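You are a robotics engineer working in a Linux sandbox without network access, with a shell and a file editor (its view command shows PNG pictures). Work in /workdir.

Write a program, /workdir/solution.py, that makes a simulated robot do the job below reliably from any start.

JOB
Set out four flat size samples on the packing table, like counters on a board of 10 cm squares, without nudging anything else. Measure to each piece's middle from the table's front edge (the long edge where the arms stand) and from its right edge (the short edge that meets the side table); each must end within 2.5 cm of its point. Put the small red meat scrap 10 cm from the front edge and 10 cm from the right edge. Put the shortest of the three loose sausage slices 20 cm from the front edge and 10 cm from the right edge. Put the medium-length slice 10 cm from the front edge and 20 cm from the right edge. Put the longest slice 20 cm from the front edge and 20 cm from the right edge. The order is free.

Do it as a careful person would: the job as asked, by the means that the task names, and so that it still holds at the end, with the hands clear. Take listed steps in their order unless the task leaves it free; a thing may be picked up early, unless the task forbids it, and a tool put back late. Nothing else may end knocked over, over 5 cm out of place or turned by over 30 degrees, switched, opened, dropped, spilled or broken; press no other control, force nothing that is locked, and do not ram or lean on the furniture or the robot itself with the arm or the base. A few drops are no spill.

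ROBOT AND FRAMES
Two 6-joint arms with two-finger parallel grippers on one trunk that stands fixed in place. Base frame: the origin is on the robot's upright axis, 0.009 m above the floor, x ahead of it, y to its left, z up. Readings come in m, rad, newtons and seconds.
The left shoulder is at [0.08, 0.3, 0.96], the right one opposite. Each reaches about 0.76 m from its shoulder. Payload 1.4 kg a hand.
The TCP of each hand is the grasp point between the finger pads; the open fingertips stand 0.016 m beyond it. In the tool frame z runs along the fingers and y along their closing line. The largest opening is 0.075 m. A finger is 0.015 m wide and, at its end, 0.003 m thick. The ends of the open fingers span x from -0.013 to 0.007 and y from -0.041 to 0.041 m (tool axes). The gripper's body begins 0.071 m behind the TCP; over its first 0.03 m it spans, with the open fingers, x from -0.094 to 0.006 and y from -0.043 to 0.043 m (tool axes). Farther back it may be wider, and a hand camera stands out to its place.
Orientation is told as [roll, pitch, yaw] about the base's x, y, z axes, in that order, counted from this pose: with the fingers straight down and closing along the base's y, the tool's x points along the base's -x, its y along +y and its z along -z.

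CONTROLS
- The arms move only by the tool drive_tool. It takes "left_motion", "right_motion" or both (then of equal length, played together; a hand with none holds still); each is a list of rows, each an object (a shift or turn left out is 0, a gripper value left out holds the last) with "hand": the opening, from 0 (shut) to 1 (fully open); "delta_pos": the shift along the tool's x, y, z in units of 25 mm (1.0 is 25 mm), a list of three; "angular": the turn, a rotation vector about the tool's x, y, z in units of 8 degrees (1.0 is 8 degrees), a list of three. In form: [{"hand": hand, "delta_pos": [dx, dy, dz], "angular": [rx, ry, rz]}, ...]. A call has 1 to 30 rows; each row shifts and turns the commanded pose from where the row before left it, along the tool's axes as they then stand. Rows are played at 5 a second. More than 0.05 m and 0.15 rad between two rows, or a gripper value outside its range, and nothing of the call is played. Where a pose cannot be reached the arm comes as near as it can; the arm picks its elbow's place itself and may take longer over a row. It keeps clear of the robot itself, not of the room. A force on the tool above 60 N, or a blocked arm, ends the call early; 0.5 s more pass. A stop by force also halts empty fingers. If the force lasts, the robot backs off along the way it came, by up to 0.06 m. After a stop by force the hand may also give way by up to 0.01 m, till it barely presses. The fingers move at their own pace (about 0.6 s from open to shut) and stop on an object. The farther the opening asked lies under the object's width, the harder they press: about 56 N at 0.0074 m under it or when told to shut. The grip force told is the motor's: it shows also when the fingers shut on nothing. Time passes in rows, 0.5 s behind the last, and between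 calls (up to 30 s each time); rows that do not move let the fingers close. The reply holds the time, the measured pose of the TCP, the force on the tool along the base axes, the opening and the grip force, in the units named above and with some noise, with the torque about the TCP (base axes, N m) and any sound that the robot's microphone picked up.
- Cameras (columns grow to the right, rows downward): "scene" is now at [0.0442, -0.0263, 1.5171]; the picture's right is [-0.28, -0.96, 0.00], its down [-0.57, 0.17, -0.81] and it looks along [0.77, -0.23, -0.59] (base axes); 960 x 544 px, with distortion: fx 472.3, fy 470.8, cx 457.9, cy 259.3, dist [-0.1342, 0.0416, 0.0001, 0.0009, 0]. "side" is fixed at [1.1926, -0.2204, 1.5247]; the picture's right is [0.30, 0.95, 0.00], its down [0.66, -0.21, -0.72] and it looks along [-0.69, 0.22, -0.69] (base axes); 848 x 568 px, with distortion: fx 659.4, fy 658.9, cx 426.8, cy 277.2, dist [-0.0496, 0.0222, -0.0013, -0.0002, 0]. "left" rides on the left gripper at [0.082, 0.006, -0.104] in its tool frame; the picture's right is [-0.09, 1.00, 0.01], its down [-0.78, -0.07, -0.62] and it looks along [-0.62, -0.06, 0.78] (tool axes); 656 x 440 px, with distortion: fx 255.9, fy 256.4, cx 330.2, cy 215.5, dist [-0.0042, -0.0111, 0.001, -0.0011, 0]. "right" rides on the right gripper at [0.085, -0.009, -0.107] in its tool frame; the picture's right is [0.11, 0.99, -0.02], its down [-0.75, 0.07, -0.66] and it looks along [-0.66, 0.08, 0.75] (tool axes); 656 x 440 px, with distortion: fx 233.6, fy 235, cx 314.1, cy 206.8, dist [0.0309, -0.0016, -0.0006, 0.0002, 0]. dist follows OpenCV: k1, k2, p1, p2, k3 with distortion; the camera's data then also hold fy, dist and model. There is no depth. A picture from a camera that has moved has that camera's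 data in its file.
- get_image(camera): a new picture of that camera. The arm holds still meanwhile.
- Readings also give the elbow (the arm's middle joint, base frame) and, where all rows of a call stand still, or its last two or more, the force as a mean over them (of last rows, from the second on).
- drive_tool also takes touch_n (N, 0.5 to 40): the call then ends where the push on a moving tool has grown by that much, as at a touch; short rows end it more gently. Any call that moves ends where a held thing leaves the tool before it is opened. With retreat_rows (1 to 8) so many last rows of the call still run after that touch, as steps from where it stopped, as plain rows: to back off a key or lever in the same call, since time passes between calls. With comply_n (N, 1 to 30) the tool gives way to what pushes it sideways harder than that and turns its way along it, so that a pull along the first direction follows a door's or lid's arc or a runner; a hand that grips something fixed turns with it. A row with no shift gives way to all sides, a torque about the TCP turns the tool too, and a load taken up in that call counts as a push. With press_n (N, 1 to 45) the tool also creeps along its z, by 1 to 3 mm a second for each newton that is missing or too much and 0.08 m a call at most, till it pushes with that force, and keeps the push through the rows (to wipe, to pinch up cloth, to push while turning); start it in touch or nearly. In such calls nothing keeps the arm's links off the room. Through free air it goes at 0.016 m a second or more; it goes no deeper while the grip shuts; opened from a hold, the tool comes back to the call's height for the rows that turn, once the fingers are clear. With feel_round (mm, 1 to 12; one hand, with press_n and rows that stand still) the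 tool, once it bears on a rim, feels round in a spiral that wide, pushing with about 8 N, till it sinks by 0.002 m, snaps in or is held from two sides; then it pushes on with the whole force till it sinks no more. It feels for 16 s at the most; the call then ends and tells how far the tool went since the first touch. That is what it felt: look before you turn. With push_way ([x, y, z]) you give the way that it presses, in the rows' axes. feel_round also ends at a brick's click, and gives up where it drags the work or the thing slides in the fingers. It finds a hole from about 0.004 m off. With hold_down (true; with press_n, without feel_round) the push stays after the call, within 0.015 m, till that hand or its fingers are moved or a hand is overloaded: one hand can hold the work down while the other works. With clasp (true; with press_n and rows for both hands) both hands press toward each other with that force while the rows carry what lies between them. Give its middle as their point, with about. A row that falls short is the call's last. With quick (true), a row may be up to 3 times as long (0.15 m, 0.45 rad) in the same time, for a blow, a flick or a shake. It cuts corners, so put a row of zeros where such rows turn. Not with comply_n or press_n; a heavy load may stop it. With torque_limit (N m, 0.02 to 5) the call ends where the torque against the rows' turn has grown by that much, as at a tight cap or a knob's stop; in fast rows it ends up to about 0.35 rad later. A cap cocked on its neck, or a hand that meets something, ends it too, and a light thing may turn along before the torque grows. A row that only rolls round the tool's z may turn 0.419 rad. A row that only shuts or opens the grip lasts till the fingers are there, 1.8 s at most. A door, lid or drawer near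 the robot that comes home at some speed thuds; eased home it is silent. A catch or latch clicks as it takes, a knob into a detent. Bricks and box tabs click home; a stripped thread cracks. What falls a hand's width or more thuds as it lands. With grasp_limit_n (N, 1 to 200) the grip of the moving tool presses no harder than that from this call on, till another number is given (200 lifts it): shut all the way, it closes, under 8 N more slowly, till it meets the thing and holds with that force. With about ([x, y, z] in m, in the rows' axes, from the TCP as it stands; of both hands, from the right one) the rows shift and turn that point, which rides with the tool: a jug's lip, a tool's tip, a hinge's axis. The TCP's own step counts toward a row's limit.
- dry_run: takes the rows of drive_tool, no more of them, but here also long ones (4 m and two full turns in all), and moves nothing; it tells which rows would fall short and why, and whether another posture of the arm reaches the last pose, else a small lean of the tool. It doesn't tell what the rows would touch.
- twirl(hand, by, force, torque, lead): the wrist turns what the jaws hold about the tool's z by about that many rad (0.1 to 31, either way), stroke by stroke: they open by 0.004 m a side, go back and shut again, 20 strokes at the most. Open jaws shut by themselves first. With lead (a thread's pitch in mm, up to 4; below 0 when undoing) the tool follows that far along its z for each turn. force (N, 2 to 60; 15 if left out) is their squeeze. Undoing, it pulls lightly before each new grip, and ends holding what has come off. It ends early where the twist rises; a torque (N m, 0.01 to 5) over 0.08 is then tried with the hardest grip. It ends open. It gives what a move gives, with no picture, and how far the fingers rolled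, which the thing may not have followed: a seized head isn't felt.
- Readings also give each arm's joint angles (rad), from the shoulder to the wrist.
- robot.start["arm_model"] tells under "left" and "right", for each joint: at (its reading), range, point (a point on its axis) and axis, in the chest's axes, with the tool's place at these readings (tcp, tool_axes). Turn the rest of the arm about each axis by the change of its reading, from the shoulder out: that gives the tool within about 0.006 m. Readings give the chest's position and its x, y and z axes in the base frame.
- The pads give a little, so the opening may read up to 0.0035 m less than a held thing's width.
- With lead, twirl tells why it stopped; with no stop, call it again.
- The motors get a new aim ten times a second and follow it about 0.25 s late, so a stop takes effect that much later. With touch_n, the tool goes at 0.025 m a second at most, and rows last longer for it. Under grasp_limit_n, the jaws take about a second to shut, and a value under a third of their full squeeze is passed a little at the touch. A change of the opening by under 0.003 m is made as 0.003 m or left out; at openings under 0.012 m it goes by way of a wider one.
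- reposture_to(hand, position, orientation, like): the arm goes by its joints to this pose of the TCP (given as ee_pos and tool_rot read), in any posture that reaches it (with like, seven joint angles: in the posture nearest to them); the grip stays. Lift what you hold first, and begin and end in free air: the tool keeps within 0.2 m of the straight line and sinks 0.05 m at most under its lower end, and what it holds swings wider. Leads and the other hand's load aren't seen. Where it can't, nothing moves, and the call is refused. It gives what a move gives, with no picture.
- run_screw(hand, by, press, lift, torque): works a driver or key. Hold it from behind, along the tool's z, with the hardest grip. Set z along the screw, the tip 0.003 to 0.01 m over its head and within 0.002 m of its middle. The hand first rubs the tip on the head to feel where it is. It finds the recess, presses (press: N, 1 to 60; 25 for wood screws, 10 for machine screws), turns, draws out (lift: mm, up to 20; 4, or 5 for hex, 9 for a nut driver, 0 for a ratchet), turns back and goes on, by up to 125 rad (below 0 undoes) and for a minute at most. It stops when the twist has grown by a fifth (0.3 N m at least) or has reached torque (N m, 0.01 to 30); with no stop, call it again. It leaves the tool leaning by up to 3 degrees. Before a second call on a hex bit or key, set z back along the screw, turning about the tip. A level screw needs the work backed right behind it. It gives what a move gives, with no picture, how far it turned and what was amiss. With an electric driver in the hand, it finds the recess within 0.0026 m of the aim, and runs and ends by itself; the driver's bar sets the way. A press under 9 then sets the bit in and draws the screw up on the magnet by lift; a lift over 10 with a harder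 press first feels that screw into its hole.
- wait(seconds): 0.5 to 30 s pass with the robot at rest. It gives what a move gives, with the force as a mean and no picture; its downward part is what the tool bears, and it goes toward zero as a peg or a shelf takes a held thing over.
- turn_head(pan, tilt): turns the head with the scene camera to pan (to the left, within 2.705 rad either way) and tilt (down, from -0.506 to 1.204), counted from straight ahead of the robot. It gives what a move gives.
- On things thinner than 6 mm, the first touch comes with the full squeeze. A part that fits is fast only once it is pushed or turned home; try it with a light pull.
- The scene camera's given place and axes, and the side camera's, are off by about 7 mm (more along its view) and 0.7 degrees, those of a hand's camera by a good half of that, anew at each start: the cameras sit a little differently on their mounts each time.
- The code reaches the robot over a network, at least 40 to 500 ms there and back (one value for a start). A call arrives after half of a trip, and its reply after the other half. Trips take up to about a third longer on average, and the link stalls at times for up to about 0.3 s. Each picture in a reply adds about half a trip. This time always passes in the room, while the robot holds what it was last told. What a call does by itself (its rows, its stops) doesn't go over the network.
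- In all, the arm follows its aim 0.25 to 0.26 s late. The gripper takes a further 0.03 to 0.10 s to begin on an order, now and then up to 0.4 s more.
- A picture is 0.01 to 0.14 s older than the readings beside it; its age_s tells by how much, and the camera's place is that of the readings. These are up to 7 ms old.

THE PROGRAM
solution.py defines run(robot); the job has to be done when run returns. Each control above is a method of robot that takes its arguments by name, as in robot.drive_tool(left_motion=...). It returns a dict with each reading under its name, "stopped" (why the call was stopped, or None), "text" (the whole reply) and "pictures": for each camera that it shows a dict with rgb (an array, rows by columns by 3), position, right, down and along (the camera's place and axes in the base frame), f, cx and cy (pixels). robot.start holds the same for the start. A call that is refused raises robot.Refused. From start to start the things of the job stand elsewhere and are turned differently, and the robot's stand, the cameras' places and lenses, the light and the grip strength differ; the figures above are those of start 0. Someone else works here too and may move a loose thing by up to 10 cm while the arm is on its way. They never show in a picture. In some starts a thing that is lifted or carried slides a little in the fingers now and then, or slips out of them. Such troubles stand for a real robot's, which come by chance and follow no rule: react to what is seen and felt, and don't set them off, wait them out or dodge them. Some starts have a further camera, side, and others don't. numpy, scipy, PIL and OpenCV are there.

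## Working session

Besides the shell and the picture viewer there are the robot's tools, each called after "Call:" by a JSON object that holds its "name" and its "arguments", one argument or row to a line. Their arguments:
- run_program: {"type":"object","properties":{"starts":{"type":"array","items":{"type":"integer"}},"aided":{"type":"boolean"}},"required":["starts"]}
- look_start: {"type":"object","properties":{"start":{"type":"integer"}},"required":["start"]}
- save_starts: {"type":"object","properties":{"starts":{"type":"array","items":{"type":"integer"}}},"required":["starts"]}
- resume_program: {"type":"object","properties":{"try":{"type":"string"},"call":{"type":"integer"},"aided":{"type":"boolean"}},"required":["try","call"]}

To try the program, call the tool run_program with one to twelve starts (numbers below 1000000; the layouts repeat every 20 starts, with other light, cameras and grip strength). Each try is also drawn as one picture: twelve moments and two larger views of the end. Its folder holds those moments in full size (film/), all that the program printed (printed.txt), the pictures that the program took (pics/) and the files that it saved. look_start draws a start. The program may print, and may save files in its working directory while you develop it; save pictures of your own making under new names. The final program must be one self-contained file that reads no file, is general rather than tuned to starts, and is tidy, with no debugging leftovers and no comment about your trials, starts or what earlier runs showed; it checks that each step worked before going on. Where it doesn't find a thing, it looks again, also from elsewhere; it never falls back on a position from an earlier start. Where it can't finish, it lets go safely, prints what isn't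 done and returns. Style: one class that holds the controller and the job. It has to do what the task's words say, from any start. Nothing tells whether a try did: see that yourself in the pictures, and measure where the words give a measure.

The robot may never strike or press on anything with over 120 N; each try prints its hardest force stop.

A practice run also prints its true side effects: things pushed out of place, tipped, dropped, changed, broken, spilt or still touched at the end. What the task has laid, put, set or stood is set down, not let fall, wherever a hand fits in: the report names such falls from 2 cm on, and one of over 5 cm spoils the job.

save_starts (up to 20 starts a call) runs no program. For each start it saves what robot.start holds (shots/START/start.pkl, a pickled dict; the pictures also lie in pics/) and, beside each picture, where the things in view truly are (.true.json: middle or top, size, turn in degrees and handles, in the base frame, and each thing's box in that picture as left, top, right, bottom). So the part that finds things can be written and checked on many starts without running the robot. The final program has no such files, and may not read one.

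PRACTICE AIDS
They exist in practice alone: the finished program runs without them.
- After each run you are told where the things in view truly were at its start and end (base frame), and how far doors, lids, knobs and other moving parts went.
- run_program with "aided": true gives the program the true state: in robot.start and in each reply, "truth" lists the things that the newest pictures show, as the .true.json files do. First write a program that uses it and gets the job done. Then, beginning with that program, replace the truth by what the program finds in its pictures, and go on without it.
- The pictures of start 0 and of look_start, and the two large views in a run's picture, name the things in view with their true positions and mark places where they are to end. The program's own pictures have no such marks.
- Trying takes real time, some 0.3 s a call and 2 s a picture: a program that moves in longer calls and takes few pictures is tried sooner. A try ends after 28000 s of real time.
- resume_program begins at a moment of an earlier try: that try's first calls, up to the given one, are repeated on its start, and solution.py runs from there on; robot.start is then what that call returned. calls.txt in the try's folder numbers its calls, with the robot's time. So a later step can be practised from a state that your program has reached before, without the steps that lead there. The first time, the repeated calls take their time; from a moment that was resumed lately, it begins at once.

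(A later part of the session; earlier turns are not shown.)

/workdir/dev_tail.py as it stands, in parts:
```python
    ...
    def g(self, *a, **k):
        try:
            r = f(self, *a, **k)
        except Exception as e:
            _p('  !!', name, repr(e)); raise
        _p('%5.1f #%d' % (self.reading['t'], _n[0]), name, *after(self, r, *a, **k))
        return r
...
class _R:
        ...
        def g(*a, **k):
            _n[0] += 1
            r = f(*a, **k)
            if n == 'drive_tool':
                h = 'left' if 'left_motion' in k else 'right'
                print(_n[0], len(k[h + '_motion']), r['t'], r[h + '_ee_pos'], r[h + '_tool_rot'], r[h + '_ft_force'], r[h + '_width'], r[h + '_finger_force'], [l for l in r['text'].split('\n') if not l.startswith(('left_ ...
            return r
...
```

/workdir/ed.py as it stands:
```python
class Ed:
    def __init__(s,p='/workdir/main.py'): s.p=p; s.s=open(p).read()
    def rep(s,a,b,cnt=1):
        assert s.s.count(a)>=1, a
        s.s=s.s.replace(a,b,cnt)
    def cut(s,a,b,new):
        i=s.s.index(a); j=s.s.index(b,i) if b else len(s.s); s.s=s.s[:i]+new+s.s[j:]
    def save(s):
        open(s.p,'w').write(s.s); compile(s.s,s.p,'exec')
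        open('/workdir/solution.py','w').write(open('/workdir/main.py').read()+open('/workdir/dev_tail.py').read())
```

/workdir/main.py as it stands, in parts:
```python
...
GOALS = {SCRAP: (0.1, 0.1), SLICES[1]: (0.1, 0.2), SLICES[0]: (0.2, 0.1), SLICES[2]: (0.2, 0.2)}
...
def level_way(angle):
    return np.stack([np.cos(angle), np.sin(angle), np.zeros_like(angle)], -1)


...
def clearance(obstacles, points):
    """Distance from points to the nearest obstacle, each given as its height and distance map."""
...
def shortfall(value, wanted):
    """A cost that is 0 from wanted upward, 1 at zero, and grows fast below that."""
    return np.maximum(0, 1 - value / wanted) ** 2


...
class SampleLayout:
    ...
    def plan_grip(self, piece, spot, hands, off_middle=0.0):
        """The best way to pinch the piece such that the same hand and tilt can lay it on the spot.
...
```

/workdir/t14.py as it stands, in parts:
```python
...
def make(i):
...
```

```bash
cd /workdir; python3 - <<'EOF'
import glob,re,numpy as np
R=[]
for f in glob.glob('runs/024*/exp.txt'):
    s=f.split('start')[1].split('/')[0]
    for k,l in enumerate(open(f)):
        m=re.match(r'(\d) tilt (\d+) ahead (\S+)',l)
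        if m: R.append((int(m[1]),int(m[2]),float(m[3])))
        if l[0]!='1' or k==0 or 'swipe' in l: print(s,k,l.strip())
R=np.array(R); H=R[R[:,1]>20]
for a,b in ((-9,-3),(-3,-1.5),(-1.5,0),(0,1.5),(1.5,3),(3,4.5),(4.5,6),(6,12)):
    m=(H[:,2]>=a)&(H[:,2]<b); print(a,b,int(H[m,0].sum()),m.sum())
EOF
```

```text
10 0 1 tilt 6 ahead -5.0 tru 183 | 8.6/5.0x2 up 8.6/4.4 end 8.6/5.0 | T 0 0
8 0 1 tilt 0 ahead -5.7 tru 171 | 8.8/4.0x3 up 8.8/4.2 end 8.8/4.1 | T 0 0
3 0 1 tilt 6 ahead -6.5 tru 187 | 8.8/4.1x1 up 8.8/4.6 end 8.8/4.0 | T 0 0
3 3 0 tilt 39 ahead 1.3 tru 197 |  SETBACK fingers found no hol | T 0 0 moved -108 56
3 4 1 tilt 39 ahead 3.9 tru 184 | 5.4/4.4x4 up 5.4/3.6 end 5.4/3.9 swipe | T 0 0
3 5 0 tilt 33 ahead 5.8 tru 188 |  SETBACK fingers found no hol | T 0 0 moved -3 4
3 9 0 tilt 39 ahead 8.1 tru 190 |  SETBACK fingers found no hol | T 0 0 moved -3 -1
3 10 0 tilt 39 ahead -2.0 tru 185 | 10.2/4.1x6 up 6.5/0.0 end 6.5/0.0 | T 0 0 moved 6 2
3 11 0 tilt 39 ahead 3.4 tru 201 |  SETBACK fingers found no hol | T 0 0 moved -21 2
3 12 0 tilt 33 ahead 3.7 tru 182 |  SETBACK fingers found no hol | T 0 0 moved -6 0
6 0 0 tilt 18 ahead -0.9 tru 43 |  SETBACK fingers found no hol | T 0 0 moved 13 -2
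6 2 0 tilt 39 ahead -0.5 tru 21 |  SETBACK fingers found no hol | T 0 0 moved 22 4
6 6 0 tilt 27 ahead -3.5 tru 5 |  SETBACK fingers found no hol | T 0 0 moved 17 1
6 7 0 tilt 39 ahead 2.2 tru 29 |  SETBACK fingers found no hol | T 0 0 moved 14 1
6 10 0 tilt 33 ahead -1.1 tru 14 |  SETBACK fingers found no hol | T 0 0 moved 13 1
13 0 1 tilt 39 ahead 6.1 tru -10 | 9.1/6.0x1 up 9.1/5.3 end 9.1/5.0 | T 0 0
13 5 0 tilt 33 ahead -3.0 tru 1 |  SETBACK fingers found no hol | T 0 0 moved 12 -2
13 12 0 tilt 39 ahead 8.3 tru 20 |  SETBACK fingers found no hol | T 0 0 moved -16 17
17 0 1 tilt 0 ahead -3.3 tru -15 | 9.1/3.5x2 up 9.1/3.7 end 9.1/3.2 | T 0 0
17 6 0 tilt 27 ahead -4.4 tru 6 |  SETBACK fingers found no hol | T 0 0 moved 24 -4
17 10 0 tilt 39 ahead -1.0 tru 0 |  SETBACK fingers found no hol | T 0 0 moved 13 1
-9 -3 4 6
-3 -1.5 3 5
-1.5 0 5 8
0 1.5 13 14
1.5 3 11 12
3 4.5 9 11
4.5 6 6 7
6 12 7 9
```

```bash
cd /workdir && python3 - <<'EOF'
from ed import Ed
e=Ed()
e.rep('''        behind = 0.006 * (1 - slant)[:, None] * level_way(yaw) + off_middle * level_way(yaw + askew)
''','''        behind = (np.maximum(0.0047 - 0.011 * slant, -0.003)[:, None] * level_way(yaw)
                  + off_middle * level_way(yaw + askew))
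''')
e.rep('''        if piece.firm:      # tilted fingers reach down to it only with a narrow corner
            awkward += 3 * np.sin(askew) ** 4 + 3 * slant ** 3 + (1 + 3 * slant) * np.sin(2 * askew) ** 4
''','''        if piece.firm:      # tilted fingers meet it only with a narrow corner and may squeeze it out ahead
            awkward += (3 * np.sin(askew) ** 4 + 3 * slant ** 3 + (1 + 3 * slant) * np.sin(2 * askew) ** 4
                        + 6 * slant * shortfall(clearance(obstacles, piece.at + 0.02 * level_way(yaw)), 0.045))
''')
e.save()
EOF
python3 t14.py | cut -c1-90 | sed -n '1p;3,9p;13p;17,18p'
cat > t19.py <<'EOF'
from t14 import *
s=make(6); p=s.pieces[M.SCRAP]
for n in M.SLICES: s.pieces[n].at=np.r_[M.GOALS[n],0]
for v,h in ((.008,0),(.011,80),(.02,0),(.02,60),(.03,60),(.03,100)):
    o=[]
    for u in (.03,.1,.15,.18,.21,.25):
        p.at=np.array([u,v,0]); p.heading=np.radians(h); g=s.plan_grip(p,np.array([.1,.1,0]),['right'])
        o.append('%-17s'%(g and 'c%.0f y%.0f t%.0f a%.0f'%(g.cost,*np.degrees([g.yaw,g.tilt,g.askew]))))
    print('%.3f %3d'%(v,h),*o)
EOF
python3 t19.py
```

```text
0 [200. 191.] h113 meat right cost 2.4 yaw -50 tilt 33 askew -17 margin 13 -61.0 -32.0
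2 [229.  92.] h-19 meat right cost 0.8 yaw -10 tilt 9 askew -9 margin 13 -60.0 -32.0
3 [124.  28.] h-153 meat right cost 3.2 yaw 25 tilt 6 askew 2 margin 6 0.0 19.0
4 [63. 27.] h28 meat right cost 3.0 yaw 50 tilt 0 askew -22 margin 9 0.0 0.0
5 [217. 207.] h171 meat right cost 0.8 yaw -10 tilt 12 askew 1 margin 13 -60.0 -32.0
6 [182.  39.] h63 meat right cost 5.6 yaw 20 tilt 18 askew 43 margin 9 -30.0 0.0
7 [ 27. 136.] h102 meat right cost 3.8 yaw -75 tilt 6 askew -3 margin 6 -61.0 -33.0
8 [141.  29.] h-94 meat right cost 1.0 yaw 85 tilt 0 askew 1 margin 13 0.0 20.0
12 [27. 29.] h-15 meat left cost 3.1 yaw 0 tilt 3 askew -15 margin 6 39.0 39.0
16 [234.  88.] h152 meat right cost 2.8 yaw -15 tilt 18 askew -13 margin 13 -60.0 -33.0
17 [120.  21.] h60 meat right cost 2.0 yaw 85 tilt 0 askew -25 margin 13 40.0 40.0
0.008   0 c11 y90 t0 a-90   c11 y90 t0 a-90   c11 y90 t0 a-90   None              None              None             
0.011  80 c5 y90 t0 a-10    c4 y90 t0 a-10    c4 y90 t0 a-10    None              None              None             
0.020   0 c9 y65 t0 a-65    c6 y90 t0 a-90    c6 y90 t0 a-90    c10 y0 t18 a0     c11 y-5 t24 a5    c12 y0 t33 a0    
0.020  60 c4 y70 t0 a-10    c2 y85 t0 a-25    c2 y85 t0 a-25    c17 y-85 t36 a-35 c22 y-75 t42 a-45 c27 y-60 t45 a-60
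0.030  60 c2 y45 t3 a15     c1 y70 t0 a-10    c1 y80 t0 a-20    c8 y0 t18 a60     c9 y0 t24 a60     c11 y-10 t33 a70 
0.030 100 c3 y90 t0 a10     c1 y95 t0 a5      c1 y95 t0 a5      c6 y-75 t27 a-5   c7 y-70 t36 a-10  c11 y-55 t42 a-25
```

```bash
cd /workdir && wc -l main.py solution.py && cat main.py
```

```text
  1128 main.py
  1175 solution.py
  2303 total
"""Sets out a meat scrap and three sausage slices on a 10 cm grid at the table's front right corner.

The head camera maps the table's corner, the pieces and whatever else lies there. A hand's camera
guides the fingertips round a piece; they feel for the table, pinch gently, carry the piece low
and set it down. After every move the head camera measures all four pieces again.

The table frame has its origin at that corner on the table's top: x runs away from the front
edge, y away from the right edge, z up. Lengths are in metres.
"""
from contextlib import suppress
from types import SimpleNamespace

import cv2
import numpy as np
from scipy import ndimage
from scipy.optimize import least_squares
from scipy.spatial.transform import Rotation

SCRAP = "meat scrap"
SLICES = ("shortest slice", "medium slice", "longest slice")
GOALS = {SCRAP: (0.1, 0.1), SLICES[1]: (0.1, 0.2), SLICES[0]: (0.2, 0.1), SLICES[2]: (0.2, 0.2)}
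AIMED_MISS = 0.011          # grows with each move of a piece; one that lies farther off is moved
ALLOWED_MISS = 0.018        # the job's 2.5 cm, less the error of measuring
MOST_MOVES = 24
FIRST_DOUBT = 0.015         # how far hand and head camera may disagree before they are matched
GRIP_FORCE = 5.0            # N; holds the scrap and leaves no dent
FLAT_GRIP = (0.0056, 0.012)  # between these the jaws read across a scrap that lies flat
PINCHES = (0.79, 0.76, 0.72, 0.66)      # share of its width left to a soft slice; more at each try

BENCH_HEIGHT = 0.85         # a usual bench; serves the head camera, the fingers feel for the top
RIM_HEIGHT, RIM_WIDTH = 0.025, 0.006
RIM_INSET = (0.004, 0.007)  # from the outline that the head sees to the middle of the front and right rim
PIECE_HEIGHT, SCRAP_HEIGHT = 0.009, 0.005
OUTLINE_HEIGHT = 0.002      # of a piece's near outline as a hand's camera sees it
REDNESS = (0.28, 0.14)      # least log ratio of red to green in a piece: as a rule, and in glare
MAP_STEP = 0.001
MAP_SPAN = np.arange(-0.04, 0.52, MAP_STEP)
PLAN_STEP = 0.002
PLAN_SPAN = np.arange(-0.2, 0.6, PLAN_STEP)

HANDS = {"left": 1, "right": -1}
OPENING = 0.075
TIP = np.array([0.007, 0.0, 0.016])     # the fingertips' camera-side edge, in the tool frame
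YAWS, TILTS = np.radians(np.arange(-130, 131, 5)), np.radians(np.arange(0, 49, 3))      # of grips
FRICTION = np.array([4, 13, 0, 7, 4, 5, 5]) / 1000      # rad by which each joint trails its command
PLAY = np.radians([0.3, 0.6, 0, 0.9, 2, 2, 2])          # how far each joint may truly be off its reading
UP = np.array([0.0, 0.0, 1.0])
FINGERS_DOWN = np.diag([-1.0, 1.0, -1.0])


class Setback(Exception):
    """A step did not work; the hand withdraws and the table is looked at again."""


# ---------------------------------------------------------------- geometry

def turn(vector):
    return Rotation.from_rotvec(vector).as_matrix()


def turn_vector(matrix):
    return Rotation.from_matrix(matrix).as_rotvec()


def attitude(yaw, tilt):
    """Tool axes with a level closing line and the fingers tilted from straight down toward yaw."""
    return Rotation.from_euler("yz", np.stack([-tilt, yaw], -1)).as_matrix() @ FINGERS_DOWN


def level_way(angle):
    return np.stack([np.cos(angle), np.sin(angle), np.zeros_like(angle)], -1)


def extent(piece, angle):
    """How far an oval piece spans in the direction of angle."""
    off = angle - piece.heading
    return np.hypot(piece.length * np.cos(off), piece.width * np.sin(off))


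def border(piece, at, heading):
    """Points round an oval piece laid at the given places and headings."""
    around = np.linspace(0, 2 * np.pi, 16, endpoint=False)[:, None]
    heading = np.asarray(heading)[..., None]
    return (np.asarray(at)[..., None, :] + piece.length / 2 * np.cos(around) * level_way(heading)
            + piece.width / 2 * np.sin(around) * level_way(heading + np.pi / 2))


def hand_parts(opening):
    """Points on the two fingers and on the gripper's body, in the tool frame."""
    sections = [(0.016, -0.005, 0.003), (0.006, -0.014, 0.005), (-0.005, -0.025, 0.008),
                (-0.02, -0.04, 0.014), (-0.04, -0.06, 0.022), (-0.056, -0.098, 0.027)]
    parts = [[(x, side * (opening / 2 + y), z) for z, back, thick in sections
              for x in np.linspace(back, TIP[0], 4) for y in (0, thick)] for side in (-1, 1)]
    parts.append([(x, y, z) for x in (-0.098, -0.045, TIP[0]) for y in (-0.048, 0, 0.048)
                  for z in (-0.056, -0.1)] + [(-0.02, y, -0.15) for y in (-0.03, 0.03)])
    return [np.array(part) for part in parts]


def read_pose(reading, hand):
    """TCP and tool axes as the motors read them, in the base frame."""
    tool = Rotation.from_euler("xyz", reading[f"{hand}_tool_rot"]).as_matrix() @ FINGERS_DOWN
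    return np.array(reading[f"{hand}_ee_pos"]), tool


def forward_kinematics(model, angles):
    """TCP, tool axes and Jacobian in the chest's frame, for rows of joint angles."""
    spin, shift = np.tile(np.eye(3), (len(angles), 1, 1)), np.zeros((len(angles), 3))
    points, axes = [], []
    for zero, point, axis, angle in zip(model["at"], model["point"], model["axis"], angles.T):
        points.append(spin @ point + shift)
        axes.append(spin @ axis)
        spin = spin @ turn(np.outer(angle - zero, axis))
        shift = points[-1] - spin @ point
    tcp = spin @ model["tcp"] + shift
    points, axes = np.stack(points, 2), np.stack(axes, 2)
    jacobian = np.concatenate([np.cross(axes, tcp[:, :, None] - points, axis=1), axes], 1)
    return tcp, spin @ np.array(model["tool_axes"]).T, jacobian


def inverse_kinematics(model, tcps, tools, spare):
    """Joint angles that stay spare off the stops and off a straight elbow, and which poses they reach.

    Where a pose is out of reach the hand leans rather than falls short.
    """
    low, high = np.array(model["range"], float).T
    room = np.minimum(spare, (high - low) / 2)
    low, high = low + room, high - room
    low[3] = 0.3 + 3 * spare
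    weights = np.array([1, 1, 2, 0.2, 0.2, 0.2])[:, None]
    angles = np.tile([0, 0.6, 0, 1.3, 0.9, np.pi / 2, 0], (len(tcps), 1))
    for _ in range(25):
        tcp, tool, jacobian = forward_kinematics(model, angles)
        miss = weights * np.c_[tcps - tcp, turn_vector(tools @ tool.transpose(0, 2, 1))][..., None]
        size = np.linalg.norm(miss, axis=1, keepdims=True)
        reached = size.ravel() < 1e-4
        if reached.all():
            break
        effect = (weights * jacobian).transpose(0, 2, 1)
        for _ in range(2):
            damping = (0.03 * size + 1e-6) * np.eye(7)
            wanted = angles + np.linalg.solve(effect @ effect.transpose(0, 2, 1) + damping, effect @ miss)[..., 0]
            effect[((wanted < low) & (angles <= low)) | ((wanted > high) & (angles >= high))] = 0
        angles = wanted.clip(low, high)
    return angles, reached


def between(start, end, count):
    """count poses (places, axes) in even steps after the pose start, up to the pose end."""
    share = np.linspace(0, 1, count + 1)[1:, None]
    return start[0] + share * (end[0] - start[0]), start[1] @ turn(share * turn_vector(start[1].T @ end[1]))


def steps_needed(start, end, stride, swivel):
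    return int(max(np.linalg.norm(end[0] - start[0]) / stride,
                   np.linalg.norm(turn_vector(start[1].T @ end[1])) / swivel)) + 1


def clearance(obstacles, points):
    """Distance from points to the nearest obstacle, each given as its height and distance map."""
    cell = np.rint((points[..., :2] - PLAN_SPAN[0]) / PLAN_STEP).astype(int).clip(0, len(PLAN_SPAN) - 1)
    nearest = np.full(points.shape[:-1], np.inf)
    for height, distances in obstacles:
        beside, above = distances[cell[..., 0], cell[..., 1]], points[..., 2] - height
        apart = np.where((beside > 0) & (above > 0), np.hypot(beside, above), np.maximum(beside, above))
        nearest = np.minimum(nearest, apart)
    return nearest


def shortfall(value, wanted):
    """A cost that is 0 from wanted upward, 1 at zero, and grows fast below that."""
    return np.maximum(0, 1 - value / wanted) ** 2


# ---------------------------------------------------------------- pictures

def as_view(picture):
    """A picture with its lens and its camera's pose (axes as columns)."""
    lens = np.array([[picture["f"], 0, picture["cx"]],
                     [0, picture.get("fy", picture["f"]), picture["cy"]], [0, 0, 1.0]])
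    return SimpleNamespace(
        rgb=np.ascontiguousarray(picture["rgb"]), lens=lens,
        dist=np.array(picture.get("dist", np.zeros(5)), float),
        place=np.array(picture["position"], float),
        axes=np.array([picture["right"], picture["down"], picture["along"]], float).T,
        hidden=np.zeros(picture["rgb"].shape[:2], np.uint8))


def reframe(view, origin, axes):
    """Restates the camera's pose in the frame with this origin and these axes."""
    view.place, view.axes = axes.T @ (view.place - origin), axes.T @ view.axes


def rays(view, pixels):
    """Unit directions through the given pixels."""
    pixels = np.asarray(pixels, float).reshape(-1, 1, 2)
    flat = cv2.undistortPointsIter(pixels, view.lens, view.dist, None, None, (3, 30, 1e-7))
    way = np.c_[flat.reshape(-1, 2), np.ones(len(flat))] @ view.axes.T
    return way / np.linalg.norm(way, axis=1, keepdims=True)


def project(view, points):
    """Pixels of points; those far outside the field of view land off the picture."""
    local = (points - view.place) @ view.axes
    depth = np.maximum(local[..., 2], 1e-3)
    x, y = local[..., 0] / depth, local[..., 1] / depth
    k1, k2, p1, p2, k3 = view.dist
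    r = np.minimum(x * x + y * y, 3.0)
    gain = 1 + r * (k1 + r * (k2 + r * k3))
    bent = np.stack([x * gain + 2 * p1 * x * y + p2 * (r + 2 * x * x),
                     y * gain + p1 * (r + 2 * y * y) + 2 * p2 * x * y], -1)
    return (bent * np.diag(view.lens)[:2] + view.lens[:2, 2]).clip(-9999, 9999)


def grid(origin, axes, rows, columns):
    return origin + rows[:, None, None] * axes[:, 0] + columns[None, :, None] * axes[:, 1]


def sample(view, image, points):
    """The image's values at a grid of points, NaN where they are out of the picture."""
    pixels = project(view, points).astype(np.float32)
    return cv2.remap(image.astype(np.float32), pixels, None, cv2.INTER_LINEAR, borderValue=np.nan)


def line_planes(view):
    """For each straight line in the picture: the normal of its plane of sight, and its length."""
    grey = cv2.GaussianBlur(cv2.cvtColor(view.rgb, cv2.COLOR_RGB2GRAY), (0, 0), 0.8)
    found = cv2.createLineSegmentDetector().detect(cv2.createCLAHE(3, (4, 4)).apply(grey))[0]
    ends = np.zeros((0, 2, 2)) if found is None else found.reshape(-1, 2, 2)
    length = np.linalg.norm(ends[:, 0] - ends[:, 1], axis=1)
    column, row = ends.mean(1).astype(int).clip(0, np.array(grey.shape[::-1]) - 1).T
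    keep = (length > 25) & (cv2.dilate(view.hidden, np.ones((15, 15)))[row, column] == 0)
    if not keep.any():
        return np.zeros((0, 3)), np.zeros(0)
    normal = np.cross(rays(view, ends[keep, 0]), rays(view, ends[keep, 1]))
    return normal / np.linalg.norm(normal, axis=1, keepdims=True), length[keep]


def square_up(normals, weights, room_axes, spans):
    """The turn that lays most lines along the room's axes, and its covariance; or None.

    room_axes holds these axes as columns, in the frame of the normals; spans bounds the search (degrees).
    """
    if len(weights) < 12:
        return None
    pairs = np.einsum("ik,nj->ijkn", room_axes, normals).reshape(9, -1)

    def misses(turns):
        return np.abs(turns.reshape(-1, 9) @ pairs).reshape(-1, 3, len(weights)).min(1)

    ranges = [np.radians(np.arange(-span, span + 0.1)) for span in spans]
    tries = np.stack(np.meshgrid(*ranges), -1).reshape(-1, 3)
    start = tries[(np.exp(-0.5 * (misses(turn(tries)) / 0.015) ** 2) @ weights).argmax()]
    best = least_squares(lambda v: np.sqrt(weights * np.log1p((misses(turn(v))[0] / 0.006) ** 2)), start + 1e-4)
    if (misses(turn(best.x)) < 0.012).sum() < 12:
        return None
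    return best.x, np.linalg.inv(best.jac.T @ best.jac / 1000 + np.eye(3))


def level(view):
    """Sets the camera's roll and pitch right by the room's lines."""
    normals, lengths = line_planes(view)
    fix = square_up(normals, lengths, np.eye(3), (2, 2, 20))
    upright = turn(fix[0])[2] if fix else UP
    if upright[2] > np.cos(np.radians(3)):
        view.axes = turn(np.cross(upright, UP)) @ view.axes


def trace_step(strip, offsets, along):
    """Slope and offset of the sharpest rise across a strip's rows, traced along its columns."""
    rise = np.nan_to_num(np.gradient(cv2.blur(strip, (9, 1)), axis=0))
    at, strength = offsets[rise.argmax(0)], rise.max(0)
    good = strength >= 0.3 * np.percentile(strength, 75)
    return least_squares(lambda line: np.polyval(line, along[good]) - at[good],
                         [0, np.median(at[good])], loss="cauchy", f_scale=0.001).x


def find_corner(view, height):
    """Origin and axes of the table frame, or None if an edge isn't seen.

    The front edge is the farthest long step from dark to bright ahead of the robot; the right
    edge is the left bank of the dark gap between the tables. Steel stands out best in blue.
    """
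    light = np.log(view.rgb[..., 2].astype(np.float32) + 10)
    origin = (height + RIM_HEIGHT) * UP
    ahead, across = np.arange(0.18, 0.62, 0.002), np.arange(-0.8, 0.8, 0.008)
    yaws = np.radians(np.arange(-20, 20.1, 0.4))
    strips = np.array([sample(view, light, grid(origin, turn(yaw * UP), ahead, across)) for yaw in yaws])
    steps = np.nan_to_num(strips[:, 4:] - strips[:, :-4]).clip(-0.4, 0.4).mean(2)
    if steps.max() < 0.06:
        return None
    farthest = np.nonzero(steps.max(0) > 0.6 * steps.max())[0][-1]
    steps[:, :max(farthest - 6, 0)] = 0
    best_yaw, best_row = np.unravel_index(steps.argmax(), steps.shape)
    axes = turn(yaws[best_yaw] * UP)
    origin = origin + ahead[best_row + 2] * axes[:, 0]

    deep, across = np.arange(0.02, 0.6, 0.004), np.arange(-0.8, 0.6, 0.002)
    gaps = []
    for skew in np.arange(-0.03, 0.031, 0.005):
        strip = sample(view, light, grid(origin, axes @ [[1, 0], [skew, 1], [0, 0]], deep, across))
        for width in range(7, 15):
            bed = cv2.filter2D(strip, -1, np.ones((1, width)) / width, anchor=(0, 0))[:, 2:-width - 1]
            banks = np.minimum(strip[:, :-width - 3], strip[:, width + 3:])
            depth = np.nan_to_num(banks - bed).clip(-0.3, 0.6).mean(0)
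            gaps.append((depth.max(), skew, across[depth.argmax() + width + 2]))
    depth, skew, side = max(gaps)
    if depth < 0.15:
        return None
    origin = origin + side * axes[:, 1]

    near, along = np.arange(-0.012, 0.0121, 0.0005), np.arange(0.02, 0.5, 0.002)
    front = trace_step(sample(view, light, grid(origin, axes, near, along)), near, along)
    sideways = axes @ [[0, 1], [1, skew], [0, 0]]
    right = trace_step(sample(view, light, grid(origin, sideways, near, along)), near, along)
< truncated lines 319-858 >
...cut up only while a piece is missing."""
        found = {}
        for least in REDNESS:
            patches = sorted(red_patches(view, 0.4 * PIECE_HEIGHT, least), key=lambda patch: -patch.bulge)
            patches = [patch for patch in patches if patch.at[:2].min() > 0]
            covered = ndimage.binary_erosion(find_clutter(view, patches), iterations=3)
            patches = [p for p in patches if not covered[tuple(((p.at[:2] - PLAN_SPAN[0]) / PLAN_STEP).astype(int))]]
            for count in range(len(patches) + 1):
                cut_up = [part for patch in patches[:count] for part in patch.parts] + patches[count:]
                found = max(found, self.name_pieces(cut_up), key=len)
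            if len(found) == len(GOALS):
                break
        if not self.sizes and all(name in found for name in SLICES):
            self.sizes = {name: found[name].area for name in SLICES}
        for name, piece in found.items():
            piece.name, piece.firm = name, name == SCRAP
        return found, find_clutter(view, found.values())

    def name_pieces(self, patches):
        """Names the slices by their lengths at first sight, and by their sizes from then on."""
        patches = sorted((p for p in patches if p.whole), key=lambda p: -p.redness)
        slices = [p for p in patches if 0.035 < p.length < 0.14 and 0.014 < p.width < 0.055 and p.oval > 0.88][:3]
        slices = sorted((p for p in slices if p.redness > 0.65 * slices[0].redness), key=lambda p: p.length)
        found = dict(zip(SLICES, slices)) if len(slices) == 3 and not self.sizes else {}
        for patch in slices if self.sizes else ():
            unlike, name = min((abs(np.log(patch.area / size)), name) for name, size in self.sizes.items())
            if unlike < 0.25:
                found[name] = patch
        scraps = [p for p in patches if p.length < 0.03 and p.width > 0.004]
        return {**found, SCRAP: scraps[0]} if scraps else found

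    # ------------------------------------------------------------ seeing with a hand

    def hand_view(self, hand):
        """A picture from the hand, in the table frame.

        Each one also refines the camera's place on the hand (by the fingertips) and the hand's
        true attitude (by the room's lines).
        """
        arm = self.arms[hand]
        self.reading = self.robot.wait(seconds=0.5)
        view = as_view(self.robot.get_image(camera=hand)["pictures"][hand])
        tcp, tool = read_pose(self.reading, hand)
        reframe(view, tcp, tool)
        opening = self.reading[f"{hand}_width"]
        offset = find_camera_offset(view, opening) if opening > 0.04 else None
        if offset is not None:
            if not arm.camera_offsets:
                arm.sightings = []
            arm.camera_offsets.append(offset)
        if arm.camera_offsets:
            view.place = view.place + np.median(arm.camera_offsets, 0)
        for part in hand_parts(opening):
            cv2.fillConvexPoly(view.hidden, cv2.convexHull(project(view, part).astype(np.int32)), 1)

        normals, lengths = line_planes(view)
        tool = self.tip_pose(hand)[1]
        if fix := square_up(normals, lengths, tool.T, (9, 9, 9)):
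            to_base = self.axes @ tool
            self.learn_bend(hand, to_base @ fix[0], to_base @ fix[1] @ to_base.T)
        tip, tool = self.tip_pose(hand)
        reframe(view, TIP - tool.T @ tip, tool.T)
        return view

    def learn_bend(self, hand, twist, twist_doubt):
        """A Kalman step: shares out among the joints by how much the hand is seen turned (base axes)."""
        arm = self.arms[hand]
        effect = forward_kinematics(arm.model, self.joints(hand)[None] + arm.bend)[2][0, 3:]
        doubt = arm.bend_doubt + np.diag((0.15 * PLAY) ** 2)
        spread = effect @ doubt @ effect.T + twist_doubt + np.diag(np.radians([0.25, 0.25, 1.4]) ** 2)
        gain = doubt @ effect.T @ np.linalg.inv(spread) / max(1, twist @ np.linalg.solve(spread, twist) / 16)
        arm.bend, arm.bend_doubt = arm.bend + gain @ twist, doubt - gain @ effect @ doubt

    def sight(self, hand, target, needed, touching=False):
        """Works out where the hand truly is from the pieces in its picture; tells if the target is among them."""
        arm = self.arms[hand]
        view = self.hand_view(hand)
        patches = [red_patches(view, OUTLINE_HEIGHT, least) for least in REDNESS]
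        tip, tool = self.tip_pose(hand)
        seen, fresh = False, []
        for piece in [target] if touching else self.pieces.values():
            choices = patches if piece is target else [[patch for patch in patches[0] if patch.whole]]
            if match := recognise(piece, choices, view.place, 0.015 + 2 * arm.doubt):
                point, image = match + OUTLINE_HEIGHT * UP
                distance = np.linalg.norm(image - view.place)
                fresh.append(SimpleNamespace(
                    reading=self.reading, eye=(view.place - tip) @ tool, way=(image - view.place) @ tool / distance,
                    point=point, error=0.0015 if piece is target else 0.001 + 0.025 * distance))
                seen |= piece is target
        for older in arm.sightings if seen else ():
            older.error *= 3 if touching else 1.7
        arm.sightings += fresh
        change = self.fit_sightings(hand, touching)
        if change is None or needed and not seen:
            arm.shift, arm.doubt = arm.shift * [0.5, 0.5, 1], FIRST_DOUBT
            raise Setback("the pieces do not lie as they were mapped")
        arm.shift = arm.shift + change
        if touching and seen:
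            arm.doubt = 0.007
        return seen

    def fit_sightings(self, hand, touching):
        """The change of the arm's shift that lays each line of sight through its point; None if none does."""
        arm = self.arms[hand]
        rows = [np.diag([1 / arm.doubt, 1 / arm.doubt, 1 / (0.0001 if touching else arm.doubt / 2)])]
        sums = [np.zeros(3)]
        for sighting in arm.sightings:
            tip, tool = self.tip_pose(hand, sighting.reading)
            way = tool @ sighting.way
            rows.append((np.eye(3) - np.outer(way, way)) / sighting.error)
            sums.append(rows[-1] @ (sighting.point - tip - tool @ sighting.eye))
        rows, sums = np.concatenate(rows), np.concatenate(sums)
        change = np.linalg.lstsq(rows, sums, rcond=None)[0]
        return change if np.abs(rows @ change - sums).max() < 4 else None

    def check_hold(self, piece, grip):
        """Makes sure that the lifted piece is in the fingers: by feel if it is firm, else by sight."""
        hand = grip.hand
        if piece.firm and self.reading[f"{hand}_finger_force"] > 0.4 * GRIP_FORCE:
            return
        view = self.hand_view(hand)
        tip = self.tip_pose(hand)[0]
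        for patch in red_patches(view, tip[2] + OUTLINE_HEIGHT, REDNESS[0]):
            ahead, aside = ((patch.cells - tip[:2]) @ turn(self.hand_yaw(hand) * UP)[:2, :2] - grip.offset[:2]).T
            between_fingers = (np.abs(aside) < piece.width / 3) & (np.abs(ahead) < piece.length / 2)
            if between_fingers.any() and ahead.min() > -piece.length / 2 - 0.015:
                return
        raise Setback("it is not between the fingers")

    # ------------------------------------------------------------ moving

    def true_arm(self, hand):
        """The arm's model with its bend allowed for, and the base frame's place of that model's origin."""
        arm = self.arms[hand]
        at = np.array(arm.model["at"])
        read, bent = forward_kinematics(arm.model, np.array([at, at + arm.bend]))[0]
        return {**arm.model, "at": at - arm.bend}, self.chest + read - bent

    def tip_pose(self, hand, reading=None):
        """The fingertips' true place and the true tool axes in the table frame, now or at an earlier reading."""
        arm, reading = self.arms[hand], reading or self.reading
        model, root = self.true_arm(hand)
        angles = np.array([reading[f"{hand}_joint angles"]])
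        (tcp,), (tool,), _ = forward_kinematics(model, angles)
        rounding = read_pose(reading, hand)[0] - self.chest - forward_kinematics(arm.model, angles)[0][0]
        return self.axes.T @ (root + tcp + rounding + tool @ TIP - self.corner) + arm.shift, self.axes.T @ tool

    def hand_yaw(self, hand):
        closing = self.tip_pose(hand)[1][:, 1]
        return np.arctan2(-closing[0], closing[1])

    def joints_for(self, hand, tips, tools, spare=0.02):
        """What the joints have to read for true poses of the fingertips, and which of them are in reach."""
        model, root = self.true_arm(hand)
        tcps = self.corner + (tips - tools @ TIP - self.arms[hand].shift) @ self.axes.T
        return inverse_kinematics(model, tcps - root, self.axes @ tools, spare)

    def joints(self, hand):
        return np.array(self.reading[f"{hand}_joint angles"])

    def play(self, hand, rows, **options):
        """Plays rows. False if the robot broke off because its hold loosened; any other stop is a setback."""
        for first in range(0, len(rows), 30):
            self.reading = self.robot.drive_tool(**{f"{hand}_motion": rows[first:first + 30]}, **options)
            stop = self.reading["stopped"] or "out of reach" in self.reading["text"] and "the arm fell short"
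            if stop:
                self.arms[hand].command = read_pose(self.reading, hand)
                if "left the tool" in stop:
                    return False
                raise Setback(stop)
        return True

    def jaws(self, hand, *openings, force=200):
        """Sets the jaws to each opening in turn, with at most this force, and lets them come to rest."""
        rows = [{"hand": float(min(opening / OPENING, 1))} for opening in openings + 3 * openings[-1:]]
        if not self.play(hand, rows, grasp_limit_n=force):
            self.play(hand, rows[-3:])

    def drive(self, hand, path, opening=None, free=True):
        """Follows rows of joint angles, leading each joint by as much as friction holds it back.

        What is still missed after a move through free air is allowed for in the next one.
        """
        arm = self.arms[hand]
        at, led = self.joints(hand), []
        for angles in path:
            way = np.sign(angles - at) * (np.abs(angles - at) > 0.002)
            at = np.where(way, angles, at)
            led.append(angles + way * FRICTION)
        tcps, tools, _ = forward_kinematics(arm.model, np.array(led + [path[-1]]))
        *poses, aim = zip(tcps + self.chest, tools)
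        rows = [] if opening is None else [{"hand": float(opening / OPENING)}]
        for pose in poses:
            for tcp, tool in zip(*between(arm.command, pose, steps_needed(arm.command, pose, 0.045, 0.14))):
                last_tcp, last_tool = arm.command
                rows.append({"delta_pos": (last_tool.T @ (tcp - last_tcp) / 0.025).tolist(),
                             "angular": (np.degrees(turn_vector(last_tool.T @ tool)) / 8).tolist()})
                arm.command = tcp, tool
        if not self.play(hand, rows):
            return False
        tcp, tool = read_pose(self.reading, hand)
        if free:
            arm.command = (arm.command[0] + 0.3 * (tcp - aim[0]),
                           turn(0.3 * turn_vector(tool @ aim[1].T)) @ arm.command[1])
        return True

    def glide(self, hand, tip, tool, opening=None, stride=0.025, free=True):
        """Moves the fingertips straight to a true pose."""
        self.arms[hand].attitude = tool
        for _ in range(3):
            start, end = self.tip_pose(hand), (tip, tool)
            poses = between(start, end, steps_needed(start, end, stride, 4 * stride))
            if self.drive(hand, self.joints_for(hand, *poses)[0], opening, free):
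                return

    def settle(self, hand, tip, tool):
        """Moves the fingertips to a pose, and again while they stand off it."""
        for _ in range(4):
            miss = tip - self.tip_pose(hand)[0]
            if np.linalg.norm(miss[:2]) < 0.0025 and abs(miss[2]) < 0.006:
                return
            self.glide(hand, tip, tool, stride=0.012)

    def rise(self, hand, height, stride=0.006):
        """Lifts the fingertips straight up to about this height."""
        tip, tool = self.tip_pose(hand)[0], self.arms[hand].attitude
        for _ in range(3):
            if self.tip_pose(hand)[0][2] < height - 0.004:
                self.glide(hand, np.r_[tip[:2], height], tool, stride=stride)

    def touch_down(self, hand, tip, tool):
        """Lowers the fingertips in short steps until they stop following, and leaves them pressing lightly."""
        arm = self.arms[hand]
        for depth in np.arange(0.002, 0.035, 0.003):
            before = self.tip_pose(hand)[0][2]
            self.glide(hand, tip - depth * UP, tool, stride=0.005, free=False)
            height = self.tip_pose(hand)[0][2]
            if before - height < 0.001 and height + depth > 0.005:
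                if height > 0.004 + arm.doubt:
                    arm.doubt = FIRST_DOUBT
                    raise Setback("the fingers met something above the table")
                arm.shift = arm.shift - height * UP
                return
        raise Setback("the table was not felt")

    def swing(self, hand, end, opening=None):
        """Moves through free air to these joint angles, all joints turning evenly."""
        start = self.joints(hand)
        poses = zip(*forward_kinematics(self.arms[hand].model, np.array([start, end]))[:2])
        count = max(steps_needed(*poses, 0.03, 0.1), int(np.abs(end - start).max() / 0.15))
        self.drive(hand, np.linspace(start, end, count + 1)[1:], opening)

    def folded(self, hand, bearing):
        """Joint angles with the arm drawn in and the hand high, facing the given way."""
        model = self.arms[hand].model
        tcp = (self.chest + model["point"][0]) * [1, 1, 0] + 0.26 * level_way(bearing) + (BENCH_HEIGHT + 0.17) * UP
        return inverse_kinematics(model, tcp[None] - self.chest, attitude(bearing, np.radians(15))[None], 0.02)[0][0]

    def bearing(self, hand, place):
        way = place - self.chest - self.arms[hand].model["point"][0]
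        return np.arctan2(way[1], way[0])

    def reach_out(self, hand, tip, tool, opening):
        """From the parked pose: turns toward the place first, then stretches out to it."""
        self.swing(hand, self.folded(hand, self.bearing(hand, self.corner + self.axes @ tip)), opening)
        self.swing(hand, self.joints_for(hand, tip[None], tool[None])[0][0])

    def park(self, hand):
        """Draws the lifted arm in and turns it aside, out of the head's view."""
        self.swing(hand, self.folded(hand, self.bearing(hand, read_pose(self.reading, hand)[0])))
        self.swing(hand, self.folded(hand, HANDS[hand] * np.radians(55)))


def run(robot):
    SampleLayout(robot).run()
```

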